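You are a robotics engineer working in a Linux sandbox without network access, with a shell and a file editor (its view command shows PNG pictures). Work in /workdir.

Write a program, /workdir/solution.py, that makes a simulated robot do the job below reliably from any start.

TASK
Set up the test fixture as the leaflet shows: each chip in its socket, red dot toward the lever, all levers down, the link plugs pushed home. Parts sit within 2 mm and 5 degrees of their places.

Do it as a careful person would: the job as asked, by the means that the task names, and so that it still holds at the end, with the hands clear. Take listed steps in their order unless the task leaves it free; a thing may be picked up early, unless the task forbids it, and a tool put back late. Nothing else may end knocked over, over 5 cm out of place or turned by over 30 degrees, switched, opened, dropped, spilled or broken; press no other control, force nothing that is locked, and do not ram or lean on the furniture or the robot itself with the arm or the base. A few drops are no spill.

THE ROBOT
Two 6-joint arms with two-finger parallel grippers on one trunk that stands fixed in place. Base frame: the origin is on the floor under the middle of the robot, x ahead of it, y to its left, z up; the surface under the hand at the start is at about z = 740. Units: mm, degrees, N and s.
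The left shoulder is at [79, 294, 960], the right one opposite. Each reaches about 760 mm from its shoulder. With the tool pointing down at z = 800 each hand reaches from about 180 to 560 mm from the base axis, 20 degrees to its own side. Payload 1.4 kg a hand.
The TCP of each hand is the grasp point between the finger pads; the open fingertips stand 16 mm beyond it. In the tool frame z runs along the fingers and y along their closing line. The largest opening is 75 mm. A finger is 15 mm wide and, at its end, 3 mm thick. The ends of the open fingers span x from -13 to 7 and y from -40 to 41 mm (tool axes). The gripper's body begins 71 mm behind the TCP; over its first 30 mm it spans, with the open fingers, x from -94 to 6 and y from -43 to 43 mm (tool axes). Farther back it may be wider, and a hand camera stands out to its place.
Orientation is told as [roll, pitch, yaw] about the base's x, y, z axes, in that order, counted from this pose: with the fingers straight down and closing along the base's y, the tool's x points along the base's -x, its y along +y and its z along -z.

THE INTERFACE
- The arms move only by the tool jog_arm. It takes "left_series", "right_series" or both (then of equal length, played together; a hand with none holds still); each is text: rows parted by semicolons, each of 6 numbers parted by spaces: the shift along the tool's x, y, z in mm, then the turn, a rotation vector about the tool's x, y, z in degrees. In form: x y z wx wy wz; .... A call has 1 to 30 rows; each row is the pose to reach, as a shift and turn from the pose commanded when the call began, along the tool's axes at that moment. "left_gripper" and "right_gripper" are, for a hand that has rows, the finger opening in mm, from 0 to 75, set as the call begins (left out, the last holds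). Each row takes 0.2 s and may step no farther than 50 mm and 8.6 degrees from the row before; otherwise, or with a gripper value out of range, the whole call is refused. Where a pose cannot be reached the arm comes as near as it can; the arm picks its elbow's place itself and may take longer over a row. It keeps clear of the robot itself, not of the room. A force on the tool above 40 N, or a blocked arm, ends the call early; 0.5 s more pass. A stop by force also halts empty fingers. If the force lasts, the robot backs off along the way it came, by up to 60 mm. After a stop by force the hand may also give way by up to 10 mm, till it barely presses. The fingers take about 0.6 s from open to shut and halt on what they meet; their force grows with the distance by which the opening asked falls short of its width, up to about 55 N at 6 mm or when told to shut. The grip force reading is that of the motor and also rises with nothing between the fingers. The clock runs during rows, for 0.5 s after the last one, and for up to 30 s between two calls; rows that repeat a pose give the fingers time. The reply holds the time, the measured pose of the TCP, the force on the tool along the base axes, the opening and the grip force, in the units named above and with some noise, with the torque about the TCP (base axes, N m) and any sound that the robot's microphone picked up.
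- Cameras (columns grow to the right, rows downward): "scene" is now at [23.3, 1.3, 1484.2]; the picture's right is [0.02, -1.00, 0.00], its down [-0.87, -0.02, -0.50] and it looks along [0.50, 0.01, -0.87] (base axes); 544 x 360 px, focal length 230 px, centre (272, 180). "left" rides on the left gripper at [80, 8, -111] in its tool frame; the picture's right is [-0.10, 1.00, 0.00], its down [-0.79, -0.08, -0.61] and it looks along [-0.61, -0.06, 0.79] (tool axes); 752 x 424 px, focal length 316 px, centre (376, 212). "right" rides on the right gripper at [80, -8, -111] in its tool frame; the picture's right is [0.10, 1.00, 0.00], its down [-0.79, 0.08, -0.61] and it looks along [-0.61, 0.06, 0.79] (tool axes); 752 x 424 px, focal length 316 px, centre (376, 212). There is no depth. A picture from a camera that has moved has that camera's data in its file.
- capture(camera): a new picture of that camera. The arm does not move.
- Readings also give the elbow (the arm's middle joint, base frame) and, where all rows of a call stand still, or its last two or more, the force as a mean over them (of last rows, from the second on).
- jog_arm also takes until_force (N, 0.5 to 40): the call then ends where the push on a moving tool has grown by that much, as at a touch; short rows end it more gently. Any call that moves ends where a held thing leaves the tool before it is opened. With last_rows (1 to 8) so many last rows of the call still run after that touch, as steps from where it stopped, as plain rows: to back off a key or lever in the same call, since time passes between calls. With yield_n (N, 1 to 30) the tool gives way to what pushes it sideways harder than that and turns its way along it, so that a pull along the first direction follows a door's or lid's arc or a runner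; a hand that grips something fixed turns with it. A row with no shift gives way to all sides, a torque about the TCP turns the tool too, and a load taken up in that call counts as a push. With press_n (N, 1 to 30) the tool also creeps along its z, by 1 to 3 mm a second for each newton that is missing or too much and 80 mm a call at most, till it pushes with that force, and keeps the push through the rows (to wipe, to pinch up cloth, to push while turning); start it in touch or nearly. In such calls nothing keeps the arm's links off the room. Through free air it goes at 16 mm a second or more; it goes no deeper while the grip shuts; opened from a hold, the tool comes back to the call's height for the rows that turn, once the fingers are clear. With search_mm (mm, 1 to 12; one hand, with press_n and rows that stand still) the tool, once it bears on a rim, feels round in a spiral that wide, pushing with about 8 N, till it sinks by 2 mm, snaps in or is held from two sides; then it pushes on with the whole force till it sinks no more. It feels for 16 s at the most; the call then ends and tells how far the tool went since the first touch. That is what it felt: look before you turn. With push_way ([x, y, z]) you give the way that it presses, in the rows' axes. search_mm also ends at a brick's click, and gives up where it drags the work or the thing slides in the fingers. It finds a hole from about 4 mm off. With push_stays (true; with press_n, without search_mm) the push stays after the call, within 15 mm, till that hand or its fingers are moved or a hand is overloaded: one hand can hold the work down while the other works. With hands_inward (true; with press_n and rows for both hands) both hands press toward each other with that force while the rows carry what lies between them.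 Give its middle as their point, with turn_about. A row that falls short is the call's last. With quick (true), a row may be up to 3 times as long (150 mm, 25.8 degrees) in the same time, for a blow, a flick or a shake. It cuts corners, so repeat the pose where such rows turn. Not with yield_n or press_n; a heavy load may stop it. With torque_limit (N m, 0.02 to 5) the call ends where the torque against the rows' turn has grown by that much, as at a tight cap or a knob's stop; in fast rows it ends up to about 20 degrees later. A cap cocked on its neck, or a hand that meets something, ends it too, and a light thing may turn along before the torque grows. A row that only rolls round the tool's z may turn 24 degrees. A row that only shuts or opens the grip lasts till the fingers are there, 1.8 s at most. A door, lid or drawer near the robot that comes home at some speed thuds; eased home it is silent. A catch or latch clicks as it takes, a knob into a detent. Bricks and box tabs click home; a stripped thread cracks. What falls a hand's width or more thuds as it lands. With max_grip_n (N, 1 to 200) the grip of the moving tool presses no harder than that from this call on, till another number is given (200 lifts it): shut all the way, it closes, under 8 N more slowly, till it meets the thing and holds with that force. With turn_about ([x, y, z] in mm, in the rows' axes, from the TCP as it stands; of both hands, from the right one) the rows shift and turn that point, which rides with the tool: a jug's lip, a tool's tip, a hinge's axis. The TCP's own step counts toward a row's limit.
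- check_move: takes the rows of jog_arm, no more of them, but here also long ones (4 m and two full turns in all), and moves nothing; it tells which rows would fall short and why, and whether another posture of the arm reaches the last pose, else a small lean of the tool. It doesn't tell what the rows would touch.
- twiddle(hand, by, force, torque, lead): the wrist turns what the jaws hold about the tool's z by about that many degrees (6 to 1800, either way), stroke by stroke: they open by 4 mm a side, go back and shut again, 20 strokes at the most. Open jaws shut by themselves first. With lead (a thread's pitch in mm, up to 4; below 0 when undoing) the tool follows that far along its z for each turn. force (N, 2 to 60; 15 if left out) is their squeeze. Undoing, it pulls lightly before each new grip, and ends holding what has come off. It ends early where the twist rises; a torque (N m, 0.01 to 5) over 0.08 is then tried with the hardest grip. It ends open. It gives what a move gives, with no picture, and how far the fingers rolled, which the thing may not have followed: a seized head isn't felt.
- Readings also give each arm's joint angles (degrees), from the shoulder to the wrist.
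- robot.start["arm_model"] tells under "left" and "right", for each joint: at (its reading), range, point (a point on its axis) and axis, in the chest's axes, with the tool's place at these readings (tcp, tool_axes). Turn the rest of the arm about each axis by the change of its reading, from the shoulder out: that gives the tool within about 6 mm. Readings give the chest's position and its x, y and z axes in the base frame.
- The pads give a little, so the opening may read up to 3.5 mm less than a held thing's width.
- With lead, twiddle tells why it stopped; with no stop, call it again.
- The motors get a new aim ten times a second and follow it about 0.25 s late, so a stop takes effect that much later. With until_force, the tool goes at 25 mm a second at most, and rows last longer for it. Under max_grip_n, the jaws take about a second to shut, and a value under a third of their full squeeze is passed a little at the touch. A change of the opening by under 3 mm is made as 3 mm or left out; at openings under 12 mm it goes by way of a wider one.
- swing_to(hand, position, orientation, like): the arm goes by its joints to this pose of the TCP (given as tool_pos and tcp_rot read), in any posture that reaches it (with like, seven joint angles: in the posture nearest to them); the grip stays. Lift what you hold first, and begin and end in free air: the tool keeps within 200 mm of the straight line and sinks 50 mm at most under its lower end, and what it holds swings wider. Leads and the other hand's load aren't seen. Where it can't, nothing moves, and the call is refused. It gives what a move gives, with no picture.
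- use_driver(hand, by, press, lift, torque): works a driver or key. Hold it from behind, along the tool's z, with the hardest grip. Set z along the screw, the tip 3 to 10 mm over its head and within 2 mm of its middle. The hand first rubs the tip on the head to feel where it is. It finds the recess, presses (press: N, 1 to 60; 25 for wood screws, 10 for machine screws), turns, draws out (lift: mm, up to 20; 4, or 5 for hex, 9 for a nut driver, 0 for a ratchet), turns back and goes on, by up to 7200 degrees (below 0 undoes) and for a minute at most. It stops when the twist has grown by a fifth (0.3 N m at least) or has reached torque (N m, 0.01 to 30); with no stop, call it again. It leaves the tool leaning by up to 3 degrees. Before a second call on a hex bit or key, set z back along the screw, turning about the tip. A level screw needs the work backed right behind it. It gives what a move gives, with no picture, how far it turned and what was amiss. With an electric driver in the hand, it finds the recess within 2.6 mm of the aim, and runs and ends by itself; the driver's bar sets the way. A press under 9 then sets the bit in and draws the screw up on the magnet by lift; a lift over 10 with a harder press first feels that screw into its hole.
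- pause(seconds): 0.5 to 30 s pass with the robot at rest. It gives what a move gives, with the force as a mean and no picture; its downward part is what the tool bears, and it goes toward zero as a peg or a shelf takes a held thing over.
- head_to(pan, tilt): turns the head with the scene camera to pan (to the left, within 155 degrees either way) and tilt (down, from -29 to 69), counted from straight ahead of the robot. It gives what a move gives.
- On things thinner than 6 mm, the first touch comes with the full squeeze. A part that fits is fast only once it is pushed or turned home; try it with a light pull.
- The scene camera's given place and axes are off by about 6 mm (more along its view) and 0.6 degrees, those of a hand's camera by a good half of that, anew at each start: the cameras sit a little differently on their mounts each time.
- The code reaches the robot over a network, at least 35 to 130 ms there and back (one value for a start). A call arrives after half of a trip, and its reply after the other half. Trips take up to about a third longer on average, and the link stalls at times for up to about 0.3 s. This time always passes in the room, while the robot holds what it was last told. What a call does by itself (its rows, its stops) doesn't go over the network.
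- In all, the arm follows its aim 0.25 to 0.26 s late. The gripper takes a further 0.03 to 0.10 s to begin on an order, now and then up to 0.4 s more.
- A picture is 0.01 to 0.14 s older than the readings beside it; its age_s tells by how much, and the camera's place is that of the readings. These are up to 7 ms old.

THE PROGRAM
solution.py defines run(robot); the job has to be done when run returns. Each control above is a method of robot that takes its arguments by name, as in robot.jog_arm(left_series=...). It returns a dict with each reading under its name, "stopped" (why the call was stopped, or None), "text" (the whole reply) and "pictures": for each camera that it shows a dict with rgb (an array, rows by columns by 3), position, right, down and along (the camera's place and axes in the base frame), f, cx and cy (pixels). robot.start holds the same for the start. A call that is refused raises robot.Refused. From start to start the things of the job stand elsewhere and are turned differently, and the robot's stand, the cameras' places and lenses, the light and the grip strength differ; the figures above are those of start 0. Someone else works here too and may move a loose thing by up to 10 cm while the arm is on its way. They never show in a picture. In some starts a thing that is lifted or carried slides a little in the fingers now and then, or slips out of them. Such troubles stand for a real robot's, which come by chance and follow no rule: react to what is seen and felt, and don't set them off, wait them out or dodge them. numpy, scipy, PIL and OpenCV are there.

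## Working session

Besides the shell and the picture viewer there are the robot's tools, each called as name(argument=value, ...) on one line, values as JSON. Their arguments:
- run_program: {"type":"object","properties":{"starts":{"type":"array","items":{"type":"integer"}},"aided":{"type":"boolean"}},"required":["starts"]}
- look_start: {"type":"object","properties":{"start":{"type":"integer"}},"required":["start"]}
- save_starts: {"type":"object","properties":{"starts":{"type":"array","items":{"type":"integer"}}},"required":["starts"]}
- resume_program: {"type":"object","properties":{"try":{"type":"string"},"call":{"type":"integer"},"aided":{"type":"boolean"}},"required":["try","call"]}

Start 0 reads:
time: 0.0
left_tool_pos: [342.2, 193.9, 973.2]
left_tcp_rot: [-0.4, 0.0, -0.2]
left_ft_force: [-0.7, 0.0, 0.0]
left_ft_torque: [0.0, -0.03, 0.0]
left_grip_width: 74.9
left_gripper_force: 0.1
left_joint angles: [17.9, 15.5, 0.0, 88.5, 75.9, 89.7, 17.6]
left_elbow: [145.9, 271.9, 1213.7]
right_tool_pos: [262.5, -72.2, 973.8]
right_tcp_rot: [0.7, 0.0, 0.3]
right_ft_force: [0.2, -0.5, -0.3]
right_ft_torque: [-0.03, 0.01, -0.04]
right_grip_width: 74.9
right_gripper_force: 0.0
right_joint angles: [42.5, 13.5, 0.0, 90.8, 75.2, 89.5, 42.2]
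right_elbow: [120.0, -244.9, 1217.0]
chest position: [-0.2, 0.1, 959.9]
chest axes: [[1.0, 0.0, 0.0], [0.0, 1.0, 0.0], [0.0, 0.0, 1.0]]
head pan, tilt: [1.1, 60.2]
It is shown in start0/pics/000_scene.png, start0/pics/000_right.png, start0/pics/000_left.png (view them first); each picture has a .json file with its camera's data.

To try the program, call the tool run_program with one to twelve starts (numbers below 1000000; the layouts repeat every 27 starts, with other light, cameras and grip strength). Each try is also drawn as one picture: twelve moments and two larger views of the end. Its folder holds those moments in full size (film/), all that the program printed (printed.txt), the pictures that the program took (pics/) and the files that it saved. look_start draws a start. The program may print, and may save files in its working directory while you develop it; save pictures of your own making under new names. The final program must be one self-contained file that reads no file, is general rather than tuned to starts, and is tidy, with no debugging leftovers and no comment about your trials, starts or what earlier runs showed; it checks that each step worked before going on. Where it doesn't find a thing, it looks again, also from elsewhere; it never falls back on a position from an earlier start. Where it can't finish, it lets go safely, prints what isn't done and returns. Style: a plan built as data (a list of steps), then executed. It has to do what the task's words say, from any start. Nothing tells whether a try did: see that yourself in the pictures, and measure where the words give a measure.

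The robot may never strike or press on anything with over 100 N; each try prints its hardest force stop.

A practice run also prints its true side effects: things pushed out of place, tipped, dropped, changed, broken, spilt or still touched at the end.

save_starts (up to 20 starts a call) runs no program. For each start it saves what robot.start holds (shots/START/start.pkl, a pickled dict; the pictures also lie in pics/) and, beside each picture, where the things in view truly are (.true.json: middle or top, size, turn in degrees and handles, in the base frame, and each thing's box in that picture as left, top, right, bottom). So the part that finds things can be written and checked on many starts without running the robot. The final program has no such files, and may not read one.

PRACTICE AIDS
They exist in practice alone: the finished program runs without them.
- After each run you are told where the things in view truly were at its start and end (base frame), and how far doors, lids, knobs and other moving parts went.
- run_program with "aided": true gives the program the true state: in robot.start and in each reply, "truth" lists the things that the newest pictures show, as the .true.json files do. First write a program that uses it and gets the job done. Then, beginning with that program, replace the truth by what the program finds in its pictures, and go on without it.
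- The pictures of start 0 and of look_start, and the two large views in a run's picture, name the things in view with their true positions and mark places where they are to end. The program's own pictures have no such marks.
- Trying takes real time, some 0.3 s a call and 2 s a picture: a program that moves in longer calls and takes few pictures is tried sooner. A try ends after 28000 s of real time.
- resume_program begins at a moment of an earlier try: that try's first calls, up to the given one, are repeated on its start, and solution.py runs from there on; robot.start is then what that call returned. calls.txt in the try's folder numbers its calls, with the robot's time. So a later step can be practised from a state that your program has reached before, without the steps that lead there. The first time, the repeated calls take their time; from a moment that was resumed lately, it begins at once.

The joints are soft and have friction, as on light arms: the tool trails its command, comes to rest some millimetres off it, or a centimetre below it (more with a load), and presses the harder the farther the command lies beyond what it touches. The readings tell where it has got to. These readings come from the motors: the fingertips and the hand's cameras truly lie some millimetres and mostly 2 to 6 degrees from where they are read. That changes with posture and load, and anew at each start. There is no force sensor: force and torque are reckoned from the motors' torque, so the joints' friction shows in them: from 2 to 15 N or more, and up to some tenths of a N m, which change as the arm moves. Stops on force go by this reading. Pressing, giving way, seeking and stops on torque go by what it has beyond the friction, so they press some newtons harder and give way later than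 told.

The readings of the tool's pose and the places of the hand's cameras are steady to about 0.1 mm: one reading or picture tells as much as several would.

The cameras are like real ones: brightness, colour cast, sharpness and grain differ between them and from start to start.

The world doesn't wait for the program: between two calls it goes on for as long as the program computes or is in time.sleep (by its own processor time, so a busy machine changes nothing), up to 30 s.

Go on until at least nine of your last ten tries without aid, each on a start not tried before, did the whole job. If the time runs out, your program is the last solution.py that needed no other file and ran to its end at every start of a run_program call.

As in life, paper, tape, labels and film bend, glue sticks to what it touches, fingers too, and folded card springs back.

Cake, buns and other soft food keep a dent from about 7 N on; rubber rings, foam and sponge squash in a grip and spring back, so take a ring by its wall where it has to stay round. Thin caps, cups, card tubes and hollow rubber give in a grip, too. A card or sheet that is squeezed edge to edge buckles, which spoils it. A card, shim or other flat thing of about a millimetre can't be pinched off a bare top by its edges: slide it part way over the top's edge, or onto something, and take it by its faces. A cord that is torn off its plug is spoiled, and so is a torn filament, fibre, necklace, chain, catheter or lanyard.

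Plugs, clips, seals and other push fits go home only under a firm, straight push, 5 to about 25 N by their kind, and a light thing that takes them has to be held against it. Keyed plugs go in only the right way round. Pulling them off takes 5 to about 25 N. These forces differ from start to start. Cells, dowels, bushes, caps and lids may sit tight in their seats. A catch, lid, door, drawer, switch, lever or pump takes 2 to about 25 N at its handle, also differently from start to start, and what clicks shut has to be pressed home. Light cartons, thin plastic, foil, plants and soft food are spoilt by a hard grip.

```bash
cd /workdir; ls -laR . | head -50; cat start0/pics/*.json; nproc; free -g; python3 -c "import numpy, scipy, cv2, PIL; print(numpy.__version__, scipy.__version__, cv2.__version__, PIL.__version__)"; python3 --version
```

```text
.:
total 16
drwxr-xr-x  4 agent agent 4096 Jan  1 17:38 .
drwxr-xr-x 22 root  root  4096 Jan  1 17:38 ..
drwxr-xr-x  2 agent agent 4096 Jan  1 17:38 pics
drwxr-xr-x  3 agent agent 4096 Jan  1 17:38 start0

./pics:
total 8
drwxr-xr-x 2 agent agent 4096 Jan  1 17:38 .
drwxr-xr-x 4 agent agent 4096 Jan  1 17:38 ..

./start0:
total 12
drwxr-xr-x 3 agent agent 4096 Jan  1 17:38 .
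drwxr-xr-x 4 agent agent 4096 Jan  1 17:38 ..
drwxr-xr-x 2 agent agent 4096 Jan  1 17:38 pics

./start0/pics:
total 1224
drwxr-xr-x 2 agent agent   4096 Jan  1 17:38 .
drwxr-xr-x 3 agent agent   4096 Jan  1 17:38 ..
-rw-r--r-- 1 agent agent    196 Jan  1  1970 000_left.json
-rw-r--r-- 1 agent agent 390569 Jan  1  1970 000_left.png
-rw-r--r-- 1 agent agent    196 Jan  1  1970 000_right.json
-rw-r--r-- 1 agent agent 534557 Jan  1  1970 000_right.png
-rw-r--r-- 1 agent agent    192 Jan  1  1970 000_scene.json
-rw-r--r-- 1 agent agent 300847 Jan  1  1970 000_scene.png
{"position": [262.4, 202.3, 1082.9], "right": [0.1024, 0.9947, -0.0053], "down": [0.787, -0.0777, 0.612], "along": [0.6084, -0.0669, -0.7908], "f": 315.9, "cx": 376.0, "cy": 212.0, "age_s": 0.068}{"position": [181.7, -81.8, 1084.7], "right": [-0.1013, 0.9948, 0.0131], "down": [0.7874, 0.0722, 0.6123], "along": [0.6081, 0.0723, -0.7906], "f": 315.9, "cx": 376.0, "cy": 212.0, "age_s": 0.079}{"position": [23.3, 1.3, 1484.2], "right": [0.0198, -0.9998, 0.0], "down": [-0.8679, -0.0172, -0.4965], "along": [0.4964, 0.0098, -0.868], "f": 229.9, "cx": 272.0, "cy": 180.0, "age_s": 0.082}2
               total        used        free      shared  buff/cache   available
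Mem:               3           0           3           0           0           3
Swap:              0           0           0
2.3.5 1.16.1 4.12.0 12.3.0
Python 3.13.15
```

View /workdir/start0/pics/000_scene.png

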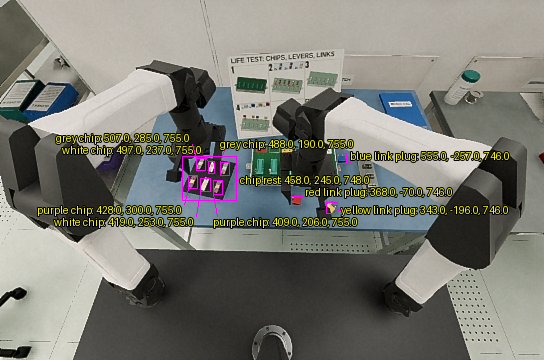

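View /workdir/start0/pics/000_right.png

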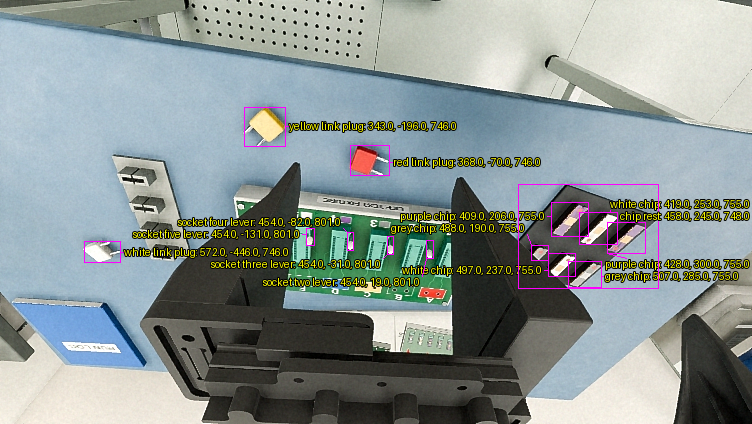

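View /workdir/start0/pics/000_left.png

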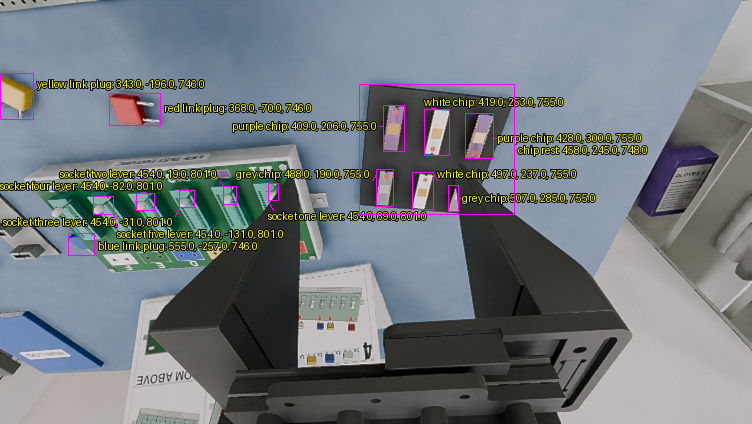

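save_starts(starts=[0,1,2,3,4,5,6,7,8,9,10,11,12,13])

```text
shots/0: start.pkl, pics/000_scene.true.json, pics/000_right.true.json, pics/000_left.true.json
shots/1: start.pkl, pics/000_scene.true.json, pics/000_right.true.json, pics/000_left.true.json
shots/2: start.pkl, pics/000_scene.true.json, pics/000_right.true.json, pics/000_left.true.json
shots/3: start.pkl, pics/000_scene.true.json, pics/000_right.true.json, pics/000_left.true.json
shots/4: start.pkl, pics/000_scene.true.json, pics/000_right.true.json, pics/000_left.true.json
shots/5: start.pkl, pics/000_scene.true.json, pics/000_right.true.json, pics/000_left.true.json
shots/6: start.pkl, pics/000_scene.true.json, pics/000_right.true.json, pics/000_left.true.json
shots/7: start.pkl, pics/000_scene.true.json, pics/000_right.true.json, pics/000_left.true.json
shots/8: start.pkl, pics/000_scene.true.json, pics/000_right.true.json, pics/000_left.true.json
shots/9: start.pkl, pics/000_scene.true.json, pics/000_right.true.json, pics/000_left.true.json
shots/10: start.pkl, pics/000_scene.true.json, pics/000_right.true.json, pics/000_left.true.json
shots/11: start.pkl, pics/000_scene.true.json, pics/000_right.true.json, pics/000_left.true.json
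shots/12: start.pkl, pics/000_scene.true.json, pics/000_right.true.json, pics/000_left.true.json
shots/13: start.pkl, pics/000_scene.true.json, pics/000_right.true.json, pics/000_left.true.json
```

look_start(start=1)

```text
time: 0.0
left_tool_pos: [316.6, 228.9, 1015.1]
left_tcp_rot: [-0.4, 1.4, -0.2]
left_ft_force: [-0.3, 0.3, -0.3]
left_ft_torque: [0.0, -0.01, -0.01]
left_grip_width: 74.9
left_gripper_force: 0.0
left_joint angles: [13.0, 9.6, 0.0, 86.4, 85.2, 89.4, 12.8]
left_elbow: [121.9, 286.0, 1220.1]
right_tool_pos: [294.5, -408.6, 968.9]
right_tcp_rot: [-0.5, 0.6, -0.1]
right_ft_force: [0.2, -0.1, -0.6]
right_ft_torque: [-0.02, 0.02, 0.0]
right_grip_width: 74.9
right_gripper_force: 0.0
right_joint angles: [-21.0, 6.2, 0.0, 100.7, 73.5, 90.7, -20.9]
right_elbow: [105.1, -317.0, 1222.0]
chest position: [0.1, -0.1, 959.9]
chest axes: [[1.0, 0.0004, 0.0], [-0.0004, 1.0, 0.0], [0.0, 0.0, 1.0]]
head pan, tilt: [-2.2, 58.4]
pictures: runs/002_start1/pics/000_scene.png, runs/002_start1/pics/000_right.png, runs/002_start1/pics/000_left.png
```

```bash
cd /workdir; ls shots/0 shots/0/pics; python3 - <<'E'
import pickle, json
s=pickle.load(open('shots/0/start.pkl','rb'))
for k,v in s.items():
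    if k=='pictures':
        for c,p in v.items():
            print(c,{kk:(vv.shape if kk=='rgb' else vv) for kk,vv in p.items()})
    else: print(k,':',v)
for c in ['scene','right','left']:
    print(c)
    d=json.load(open(f'shots/0/pics/000_{c}.true.json'))
    if isinstance(d,list):
        for t in d: print(t)
    else:
        for k,v in d.items():
            if isinstance(v,list):
                for t in v: print(k,t)
            else: print(k,v)
E
```

```text
shots/0:
pics
start.pkl

shots/0/pics:
000_left.json
000_left.png
000_left.true.json
000_right.json
000_right.png
000_right.true.json
000_scene.json
000_scene.png
000_scene.true.json
stopped : None
text : time: 0.0
left_tool_pos: [342.2, 193.9, 973.2]
left_tcp_rot: [-0.4, 0.0, -0.2]
left_ft_force: [-0.7, 0.0, 0.0]
left_ft_torque: [0.0, -0.03, 0.0]
left_grip_width: 74.9
left_gripper_force: 0.1
left_joint angles: [17.9, 15.5, 0.0, 88.5, 75.9, 89.7, 17.6]
left_elbow: [145.9, 271.9, 1213.7]
right_tool_pos: [262.5, -72.2, 973.8]
right_tcp_rot: [0.7, 0.0, 0.3]
right_ft_force: [0.2, -0.5, -0.3]
right_ft_torque: [-0.03, 0.01, -0.04]
right_grip_width: 74.9
right_gripper_force: 0.0
right_joint angles: [42.5, 13.5, 0.0, 90.8, 75.2, 89.5, 42.2]
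right_elbow: [120.0, -244.9, 1217.0]
chest position: [-0.2, 0.1, 959.9]
chest axes: [[1.0, 0.0, 0.0], [0.0, 1.0, 0.0], [0.0, 0.0, 1.0]]
head pan, tilt: [1.1, 60.2]
time : 0.0
left_tool_pos : [342.2, 193.9, 973.2]
left_tcp_rot : [-0.4, 0.0, -0.2]
left_ft_force : [-0.7, 0.0, 0.0]
left_ft_torque : [0.0, -0.03, 0.0]
left_grip_width : 74.9
left_gripper_force : 0.1
left_joint angles : [17.9, 15.5, 0.0, 88.5, 75.9, 89.7, 17.6]
left_elbow : [145.9, 271.9, 1213.7]
right_tool_pos : [262.5, -72.2, 973.8]
right_tcp_rot : [0.7, 0.0, 0.3]
right_ft_force : [0.2, -0.5, -0.3]
right_ft_torque : [-0.03, 0.01, -0.04]
right_grip_width : 74.9
right_gripper_force : 0.0
right_joint angles : [42.5, 13.5, 0.0, 90.8, 75.2, 89.5, 42.2]
right_elbow : [120.0, -244.9, 1217.0]
chest position : [-0.2, 0.1, 959.9]
chest axes : [[1.0, 0.0, 0.0], [0.0, 1.0, 0.0], [0.0, 0.0, 1.0]]
head pan, tilt : [1.1, 60.2]
scene {'position': array([2.3300e+01, 1.3000e+00, 1.4842e+03]), 'right': array([ 0.0198, -0.9998,  0.    ]), 'down': array([-0.8679, -0.0172, -0.4965]), 'along': array([ 0.4964,  0.0098, -0.868 ]), 'f': 229.9, 'cx': 272.0, 'cy': 180.0, 'age_s': 0.082, 'rgb': (360, 544, 3)}
right {'position': array([ 181.7,  -81.8, 1084.7]), 'right': array([-0.1013,  0.9948,  0.0131]), 'down': array([0.7874, 0.0722, 0.6123]), 'along': array([ 0.6081,  0.0723, -0.7906]), 'f': 315.9, 'cx': 376.0, 'cy': 212.0, 'age_s': 0.079, 'rgb': (424, 752, 3)}
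left {'position': array([ 262.4,  202.3, 1082.9]), 'right': array([ 0.1024,  0.9947, -0.0053]), 'down': array([ 0.787 , -0.0777,  0.612 ]), 'along': array([ 0.6084, -0.0669, -0.7908]), 'f': 315.9, 'cx': 376.0, 'cy': 212.0, 'age_s': 0.068, 'rgb': (424, 752, 3)}
arm_model : {'left': {'at': [17.86, 15.51, 0.0, 88.47, 75.94, 89.66, 17.63], 'range': [[-148.0, 173.0], [-88.0, 118.0], [0.0, 0.0], [2.0, 175.0], [-88.0, 88.0], [2.0, 178.0], [-118.0, 118.0]], 'point': [[60.0, 300.0, -40.9], [79.0, 293.8, 0.0], [79.0, 293.8, 0.0], [146.2, 272.2, 254.4], [386.3, 194.8, 253.4], [424.0, 182.7, 179.5], [386.4, 194.6, 144.1]], 'axis': [[0.0, 0.0, -1.0], [0.3067, 0.9518, 0.0], [0.0, 0.0, 0.0], [0.3067, 0.9518, 0.0], [0.3067, 0.9518, 0.0], [0.9518, -0.3067, 0.0014], [0.0005, 0.0061, 1.0]], 'slides': [False, False, False, False, False, False, False], 'tcp': [342.3, 194.0, 13.2], 'tool_axes': [[-1.0, 0.004, 0.0005], [0.004, 1.0, -0.0061], [-0.0005, -0.0061, -1.0]]}, 'right': {'at': [42.53, 13.54, 0.0, 90.8, 75.22, 89.46, 42.25], 'range': [[-148.0, 173.0], [-88.0, 118.0], [0.0, 0.0], [2.0, 175.0], [-88.0, 88.0], [2.0, 178.0], [-118.0, 118.0]], 'point': [[60.0, -300.0, -40.9], [74.7, -286.5, 0.0], [74.7, -286.5, 0.0], [120.3, -244.7, 256.7], [306.1, -74.2, 254.1], [335.7, -47.1, 180.4], [306.6, -73.4, 144.8]], 'axis': [[0.0, 0.0, 1.0], [-0.676, 0.7369, 0.0], [0.0, 0.0, 0.0], [-0.676, 0.7369, 0.0], [-0.676, 0.7369, 0.0], [-0.7369, -0.6759, -0.0077], [-0.0007, 0.0122, -0.9999]], 'slides': [False, False, False, False, False, False, False], 'tcp': [262.5, -72.0, 13.9], 'tool_axes': [[-1.0, -0.0049, 0.0006], [-0.0049, 0.9999, 0.0122], [-0.0007, 0.0122, -0.9999]]}}
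scene
time_s 0.0
things {'name': 'white chip', 'centre': [497.0, 237.0, 755.0], 'size': [16.0, 51.0, 8.0], 'yaw': -101.0, 'tilt': 0, 'foot_top_z': [751.0, 759.0], 'box': [208, 161, 214, 173]}
things {'name': 'purple chip', 'centre': [428.0, 300.0, 755.0], 'size': [16.0, 51.0, 8.0], 'yaw': 79.0, 'tilt': 0, 'foot_top_z': [751.0, 759.0], 'box': [188, 175, 197, 188]}
things {'name': 'grey chip', 'centre': [488.0, 190.0, 755.0], 'size': [16.0, 51.0, 8.0], 'yaw': -101.0, 'tilt': 0, 'foot_top_z': [751.0, 759.0], 'box': [220, 162, 229, 175]}
things {'name': 'purple chip', 'centre': [409.0, 206.0, 755.0], 'size': [16.0, 51.0, 8.0], 'yaw': -101.0, 'tilt': 0, 'foot_top_z': [751.0, 759.0], 'box': [213, 180, 222, 194]}
things {'name': 'white chip', 'centre': [419.0, 253.0, 755.0], 'size': [16.0, 51.0, 8.0], 'yaw': 79.0, 'tilt': 0, 'foot_top_z': [751.0, 759.0], 'box': [200, 178, 210, 191]}
things {'name': 'grey chip', 'centre': [507.0, 285.0, 755.0], 'size': [16.0, 51.0, 8.0], 'yaw': -101.0, 'tilt': 0, 'foot_top_z': [751.0, 759.0], 'box': [196, 158, 205, 170]}
things {'name': 'red link plug', 'centre': [368.0, -70.0, 746.0], 'size': [30.0, 13.0, 42.0], 'yaw': -13.0, 'tilt': 90, 'foot_top_z': [740.0, 753.0], 'box': [291, 196, 301, 205]}
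things {'name': 'yellow link plug', 'centre': [343.0, -196.0, 746.0], 'size': [30.0, 13.0, 42.0], 'yaw': -134.0, 'tilt': 90, 'foot_top_z': [740.0, 753.0], 'box': [326, 202, 337, 213]}
things {'name': 'blue link plug', 'centre': [555.0, -257.0, 746.0], 'size': [30.0, 13.0, 42.0], 'yaw': -84.0, 'tilt': 90, 'foot_top_z': [740.0, 753.0], 'box': [337, 153, 346, 163]}
things {'name': 'white link plug', 'centre': [572.0, -446.0, 746.0], 'size': [30.0, 13.0, 42.0], 'yaw': 28.0, 'tilt': 90, 'foot_top_z': [740.0, 753.0]}
things {'name': 'socket one lever', 'centre': [454.0, 69.0, 801.0], 'handles': [[454.0, 69.0, 804.0]], 'moves': 'turns', 'axis': [0.0, -1.0, 0.0], 'pivot': [454.0, 69.0, 781.0], 'now': 0.0, 'shut_open': [90.0, 0.0]}
things {'name': 'socket four lever', 'centre': [454.0, -82.0, 801.0], 'handles': [[454.0, -82.0, 804.0]], 'moves': 'turns', 'axis': [0.0, -1.0, 0.0], 'pivot': [454.0, -82.0, 781.0], 'now': 0.0, 'shut_open': [90.0, 0.0]}
things {'name': 'socket three lever', 'centre': [454.0, -31.0, 801.0], 'handles': [[454.0, -31.0, 804.0]], 'moves': 'turns', 'axis': [0.0, -1.0, 0.0], 'pivot': [454.0, -31.0, 781.0], 'now': 0.0, 'shut_open': [90.0, 0.0]}
things {'name': 'chip rest', 'centre': [458.0, 245.0, 748.0], 'size': [156.0, 160.0, 16.0], 'yaw': -101.0, 'tilt': 0, 'foot_top_z': [740.0, 756.0], 'box': [182, 156, 236, 200]}
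things {'name': 'socket five lever', 'centre': [454.0, -131.0, 801.0], 'handles': [[454.0, -131.0, 804.0]], 'moves': 'turns', 'axis': [0.0, -1.0, 0.0], 'pivot': [454.0, -131.0, 781.0], 'now': 0.0, 'shut_open': [90.0, 0.0]}
things {'name': 'socket two lever', 'centre': [454.0, 19.0, 801.0], 'handles': [[454.0, 19.0, 804.0]], 'moves': 'turns', 'axis': [0.0, -1.0, 0.0], 'pivot': [454.0, 19.0, 781.0], 'now': 0.0, 'shut_open': [90.0, 0.0]}
right
time_s 0.0
things {'name': 'white chip', 'centre': [497.0, 237.0, 755.0], 'size': [16.0, 51.0, 8.0], 'yaw': -101.0, 'tilt': 0, 'foot_top_z': [751.0, 759.0], 'box': [548, 253, 575, 276]}
things {'name': 'purple chip', 'centre': [428.0, 300.0, 755.0], 'size': [16.0, 51.0, 8.0], 'yaw': 79.0, 'tilt': 0, 'foot_top_z': [751.0, 759.0], 'box': [607, 222, 645, 253]}
things {'name': 'grey chip', 'centre': [488.0, 190.0, 755.0], 'size': [16.0, 51.0, 8.0], 'yaw': -101.0, 'tilt': 0, 'foot_top_z': [751.0, 759.0], 'box': [531, 245, 548, 260]}
things {'name': 'purple chip', 'centre': [409.0, 206.0, 755.0], 'size': [16.0, 51.0, 8.0], 'yaw': -101.0, 'tilt': 0, 'foot_top_z': [751.0, 759.0], 'box': [551, 202, 588, 236]}
things {'name': 'white chip', 'centre': [419.0, 253.0, 755.0], 'size': [16.0, 51.0, 8.0], 'yaw': 79.0, 'tilt': 0, 'foot_top_z': [751.0, 759.0], 'box': [579, 212, 617, 244]}
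things {'name': 'grey chip', 'centre': [507.0, 285.0, 755.0], 'size': [16.0, 51.0, 8.0], 'yaw': -101.0, 'tilt': 0, 'foot_top_z': [751.0, 759.0], 'box': [568, 261, 601, 287]}
things {'name': 'red link plug', 'centre': [368.0, -70.0, 746.0], 'size': [30.0, 13.0, 42.0], 'yaw': -13.0, 'tilt': 90, 'foot_top_z': [740.0, 753.0], 'box': [350, 145, 389, 175]}
things {'name': 'yellow link plug', 'centre': [343.0, -196.0, 746.0], 'size': [30.0, 13.0, 42.0], 'yaw': -134.0, 'tilt': 90, 'foot_top_z': [740.0, 753.0], 'box': [244, 107, 285, 146]}
things {'name': 'blue link plug', 'centre': [555.0, -257.0, 746.0], 'size': [30.0, 13.0, 42.0], 'yaw': -84.0, 'tilt': 90, 'foot_top_z': [740.0, 753.0]}
things {'name': 'white link plug', 'centre': [572.0, -446.0, 746.0], 'size': [30.0, 13.0, 42.0], 'yaw': 28.0, 'tilt': 90, 'foot_top_z': [740.0, 753.0], 'box': [84, 241, 120, 262]}
things {'name': 'socket one lever', 'centre': [454.0, 69.0, 801.0], 'handles': [[454.0, 69.0, 804.0]], 'moves': 'turns', 'axis': [0.0, -1.0, 0.0], 'pivot': [454.0, 69.0, 781.0], 'now': 0.0, 'shut_open': [90.0, 0.0]}
things {'name': 'socket four lever', 'centre': [454.0, -82.0, 801.0], 'handles': [[454.0, -82.0, 804.0]], 'moves': 'turns', 'axis': [0.0, -1.0, 0.0], 'pivot': [454.0, -82.0, 781.0], 'now': 0.0, 'shut_open': [90.0, 0.0], 'box': [347, 232, 353, 250]}
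things {'name': 'socket three lever', 'centre': [454.0, -31.0, 801.0], 'handles': [[454.0, -31.0, 804.0]], 'moves': 'turns', 'axis': [0.0, -1.0, 0.0], 'pivot': [454.0, -31.0, 781.0], 'now': 0.0, 'shut_open': [90.0, 0.0], 'box': [387, 236, 393, 254]}
things {'name': 'chip rest', 'centre': [458.0, 245.0, 748.0], 'size': [156.0, 160.0, 16.0], 'yaw': -101.0, 'tilt': 0, 'foot_top_z': [740.0, 756.0], 'box': [518, 184, 658, 288]}
things {'name': 'socket five lever', 'centre': [454.0, -131.0, 801.0], 'handles': [[454.0, -131.0, 804.0]], 'moves': 'turns', 'axis': [0.0, -1.0, 0.0], 'pivot': [454.0, -131.0, 781.0], 'now': 0.0, 'shut_open': [90.0, 0.0], 'box': [306, 228, 314, 245]}
things {'name': 'socket two lever', 'centre': [454.0, 19.0, 801.0], 'handles': [[454.0, 19.0, 804.0]], 'moves': 'turns', 'axis': [0.0, -1.0, 0.0], 'pivot': [454.0, 19.0, 781.0], 'now': 0.0, 'shut_open': [90.0, 0.0], 'box': [426, 240, 433, 258]}
left
time_s 0.0
things {'name': 'white chip', 'centre': [497.0, 237.0, 755.0], 'size': [16.0, 51.0, 8.0], 'yaw': -101.0, 'tilt': 0, 'foot_top_z': [751.0, 759.0], 'box': [412, 172, 433, 209]}
things {'name': 'purple chip', 'centre': [428.0, 300.0, 755.0], 'size': [16.0, 51.0, 8.0], 'yaw': 79.0, 'tilt': 0, 'foot_top_z': [751.0, 759.0], 'box': [465, 113, 493, 158]}
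things {'name': 'grey chip', 'centre': [488.0, 190.0, 755.0], 'size': [16.0, 51.0, 8.0], 'yaw': -101.0, 'tilt': 0, 'foot_top_z': [751.0, 759.0], 'box': [376, 169, 393, 206]}
things {'name': 'purple chip', 'centre': [409.0, 206.0, 755.0], 'size': [16.0, 51.0, 8.0], 'yaw': -101.0, 'tilt': 0, 'foot_top_z': [751.0, 759.0], 'box': [383, 105, 404, 151]}
things {'name': 'white chip', 'centre': [419.0, 253.0, 755.0], 'size': [16.0, 51.0, 8.0], 'yaw': 79.0, 'tilt': 0, 'foot_top_z': [751.0, 759.0], 'box': [424, 109, 449, 155]}
things {'name': 'grey chip', 'centre': [507.0, 285.0, 755.0], 'size': [16.0, 51.0, 8.0], 'yaw': -101.0, 'tilt': 0, 'foot_top_z': [751.0, 759.0], 'box': [448, 185, 458, 211]}
things {'name': 'red link plug', 'centre': [368.0, -70.0, 746.0], 'size': [30.0, 13.0, 42.0], 'yaw': -13.0, 'tilt': 90, 'foot_top_z': [740.0, 753.0], 'box': [109, 93, 160, 125]}
things {'name': 'yellow link plug', 'centre': [343.0, -196.0, 746.0], 'size': [30.0, 13.0, 42.0], 'yaw': -134.0, 'tilt': 90, 'foot_top_z': [740.0, 753.0], 'box': [0, 73, 33, 119]}
things {'name': 'blue link plug', 'centre': [555.0, -257.0, 746.0], 'size': [30.0, 13.0, 42.0], 'yaw': -84.0, 'tilt': 90, 'foot_top_z': [740.0, 753.0], 'box': [68, 233, 94, 255]}
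things {'name': 'white link plug', 'centre': [572.0, -446.0, 746.0], 'size': [30.0, 13.0, 42.0], 'yaw': 28.0, 'tilt': 90, 'foot_top_z': [740.0, 753.0]}
things {'name': 'socket one lever', 'centre': [454.0, 69.0, 801.0], 'handles': [[454.0, 69.0, 804.0]], 'moves': 'turns', 'axis': [0.0, -1.0, 0.0], 'pivot': [454.0, 69.0, 781.0], 'now': 0.0, 'shut_open': [90.0, 0.0], 'box': [268, 183, 278, 200]}
things {'name': 'socket four lever', 'centre': [454.0, -82.0, 801.0], 'handles': [[454.0, -82.0, 804.0]], 'moves': 'turns', 'axis': [0.0, -1.0, 0.0], 'pivot': [454.0, -82.0, 781.0], 'now': 0.0, 'shut_open': [90.0, 0.0], 'box': [136, 193, 154, 210]}
things {'name': 'socket three lever', 'centre': [454.0, -31.0, 801.0], 'handles': [[454.0, -31.0, 804.0]], 'moves': 'turns', 'axis': [0.0, -1.0, 0.0], 'pivot': [454.0, -31.0, 781.0], 'now': 0.0, 'shut_open': [90.0, 0.0], 'box': [179, 190, 194, 207]}
things {'name': 'chip rest', 'centre': [458.0, 245.0, 748.0], 'size': [156.0, 160.0, 16.0], 'yaw': -101.0, 'tilt': 0, 'foot_top_z': [740.0, 756.0], 'box': [359, 84, 514, 214]}
things {'name': 'socket five lever', 'centre': [454.0, -131.0, 801.0], 'handles': [[454.0, -131.0, 804.0]], 'moves': 'turns', 'axis': [0.0, -1.0, 0.0], 'pivot': [454.0, -131.0, 781.0], 'now': 0.0, 'shut_open': [90.0, 0.0], 'box': [93, 196, 113, 214]}
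things {'name': 'socket two lever', 'centre': [454.0, 19.0, 801.0], 'handles': [[454.0, 19.0, 804.0]], 'moves': 'turns', 'axis': [0.0, -1.0, 0.0], 'pivot': [454.0, 19.0, 781.0], 'now': 0.0, 'shut_open': [90.0, 0.0], 'box': [223, 186, 236, 204]}
```

View /workdir/runs/002_start1/pics/000_scene.png

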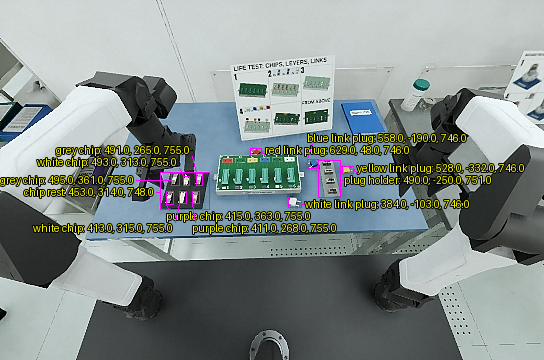

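save_starts(starts=[14,15,16,17,18,19,20,21,22,23,24,25,26])

```text
shots/14: start.pkl, pics/000_scene.true.json, pics/000_right.true.json, pics/000_left.true.json
shots/15: start.pkl, pics/000_scene.true.json, pics/000_right.true.json, pics/000_left.true.json
shots/16: start.pkl, pics/000_scene.true.json, pics/000_right.true.json, pics/000_left.true.json
shots/17: start.pkl, pics/000_scene.true.json, pics/000_right.true.json, pics/000_left.true.json
shots/18: start.pkl, pics/000_scene.true.json, pics/000_right.true.json, pics/000_left.true.json
shots/19: start.pkl, pics/000_scene.true.json, pics/000_right.true.json, pics/000_left.true.json
shots/20: start.pkl, pics/000_scene.true.json, pics/000_right.true.json, pics/000_left.true.json
shots/21: start.pkl, pics/000_scene.true.json, pics/000_right.true.json, pics/000_left.true.json
shots/22: start.pkl, pics/000_scene.true.json, pics/000_right.true.json, pics/000_left.true.json
shots/23: start.pkl, pics/000_scene.true.json, pics/000_right.true.json, pics/000_left.true.json
shots/24: start.pkl, pics/000_scene.true.json, pics/000_right.true.json, pics/000_left.true.json
shots/25: start.pkl, pics/000_scene.true.json, pics/000_right.true.json, pics/000_left.true.json
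shots/26: start.pkl, pics/000_scene.true.json, pics/000_right.true.json, pics/000_left.true.json
```

```bash
cd /workdir; mkdir -p v; python3 - <<'E'
import cv2, numpy as np
ims=[]
for s in range(12):
    im=cv2.imread(f'shots/{s}/pics/000_scene.png')
    im=im[20:260,70:470].copy()
    im=cv2.resize(im,None,fx=1.5,fy=1.5,interpolation=cv2.INTER_CUBIC)
    cv2.putText(im,str(s),(5,25),0,0.9,(0,0,255),2)
    ims.append(im)
cv2.imwrite('v/a.png',np.vstack([np.hstack(ims[i:i+3]) for i in range(0,12,3)]))
im=cv2.imread('shots/1/pics/000_scene.png')
cv2.imwrite('v/b.png',cv2.resize(im[40:220,150:380],None,fx=6,fy=6,interpolation=cv2.INTER_CUBIC))
E
```

```text
(no output)
```

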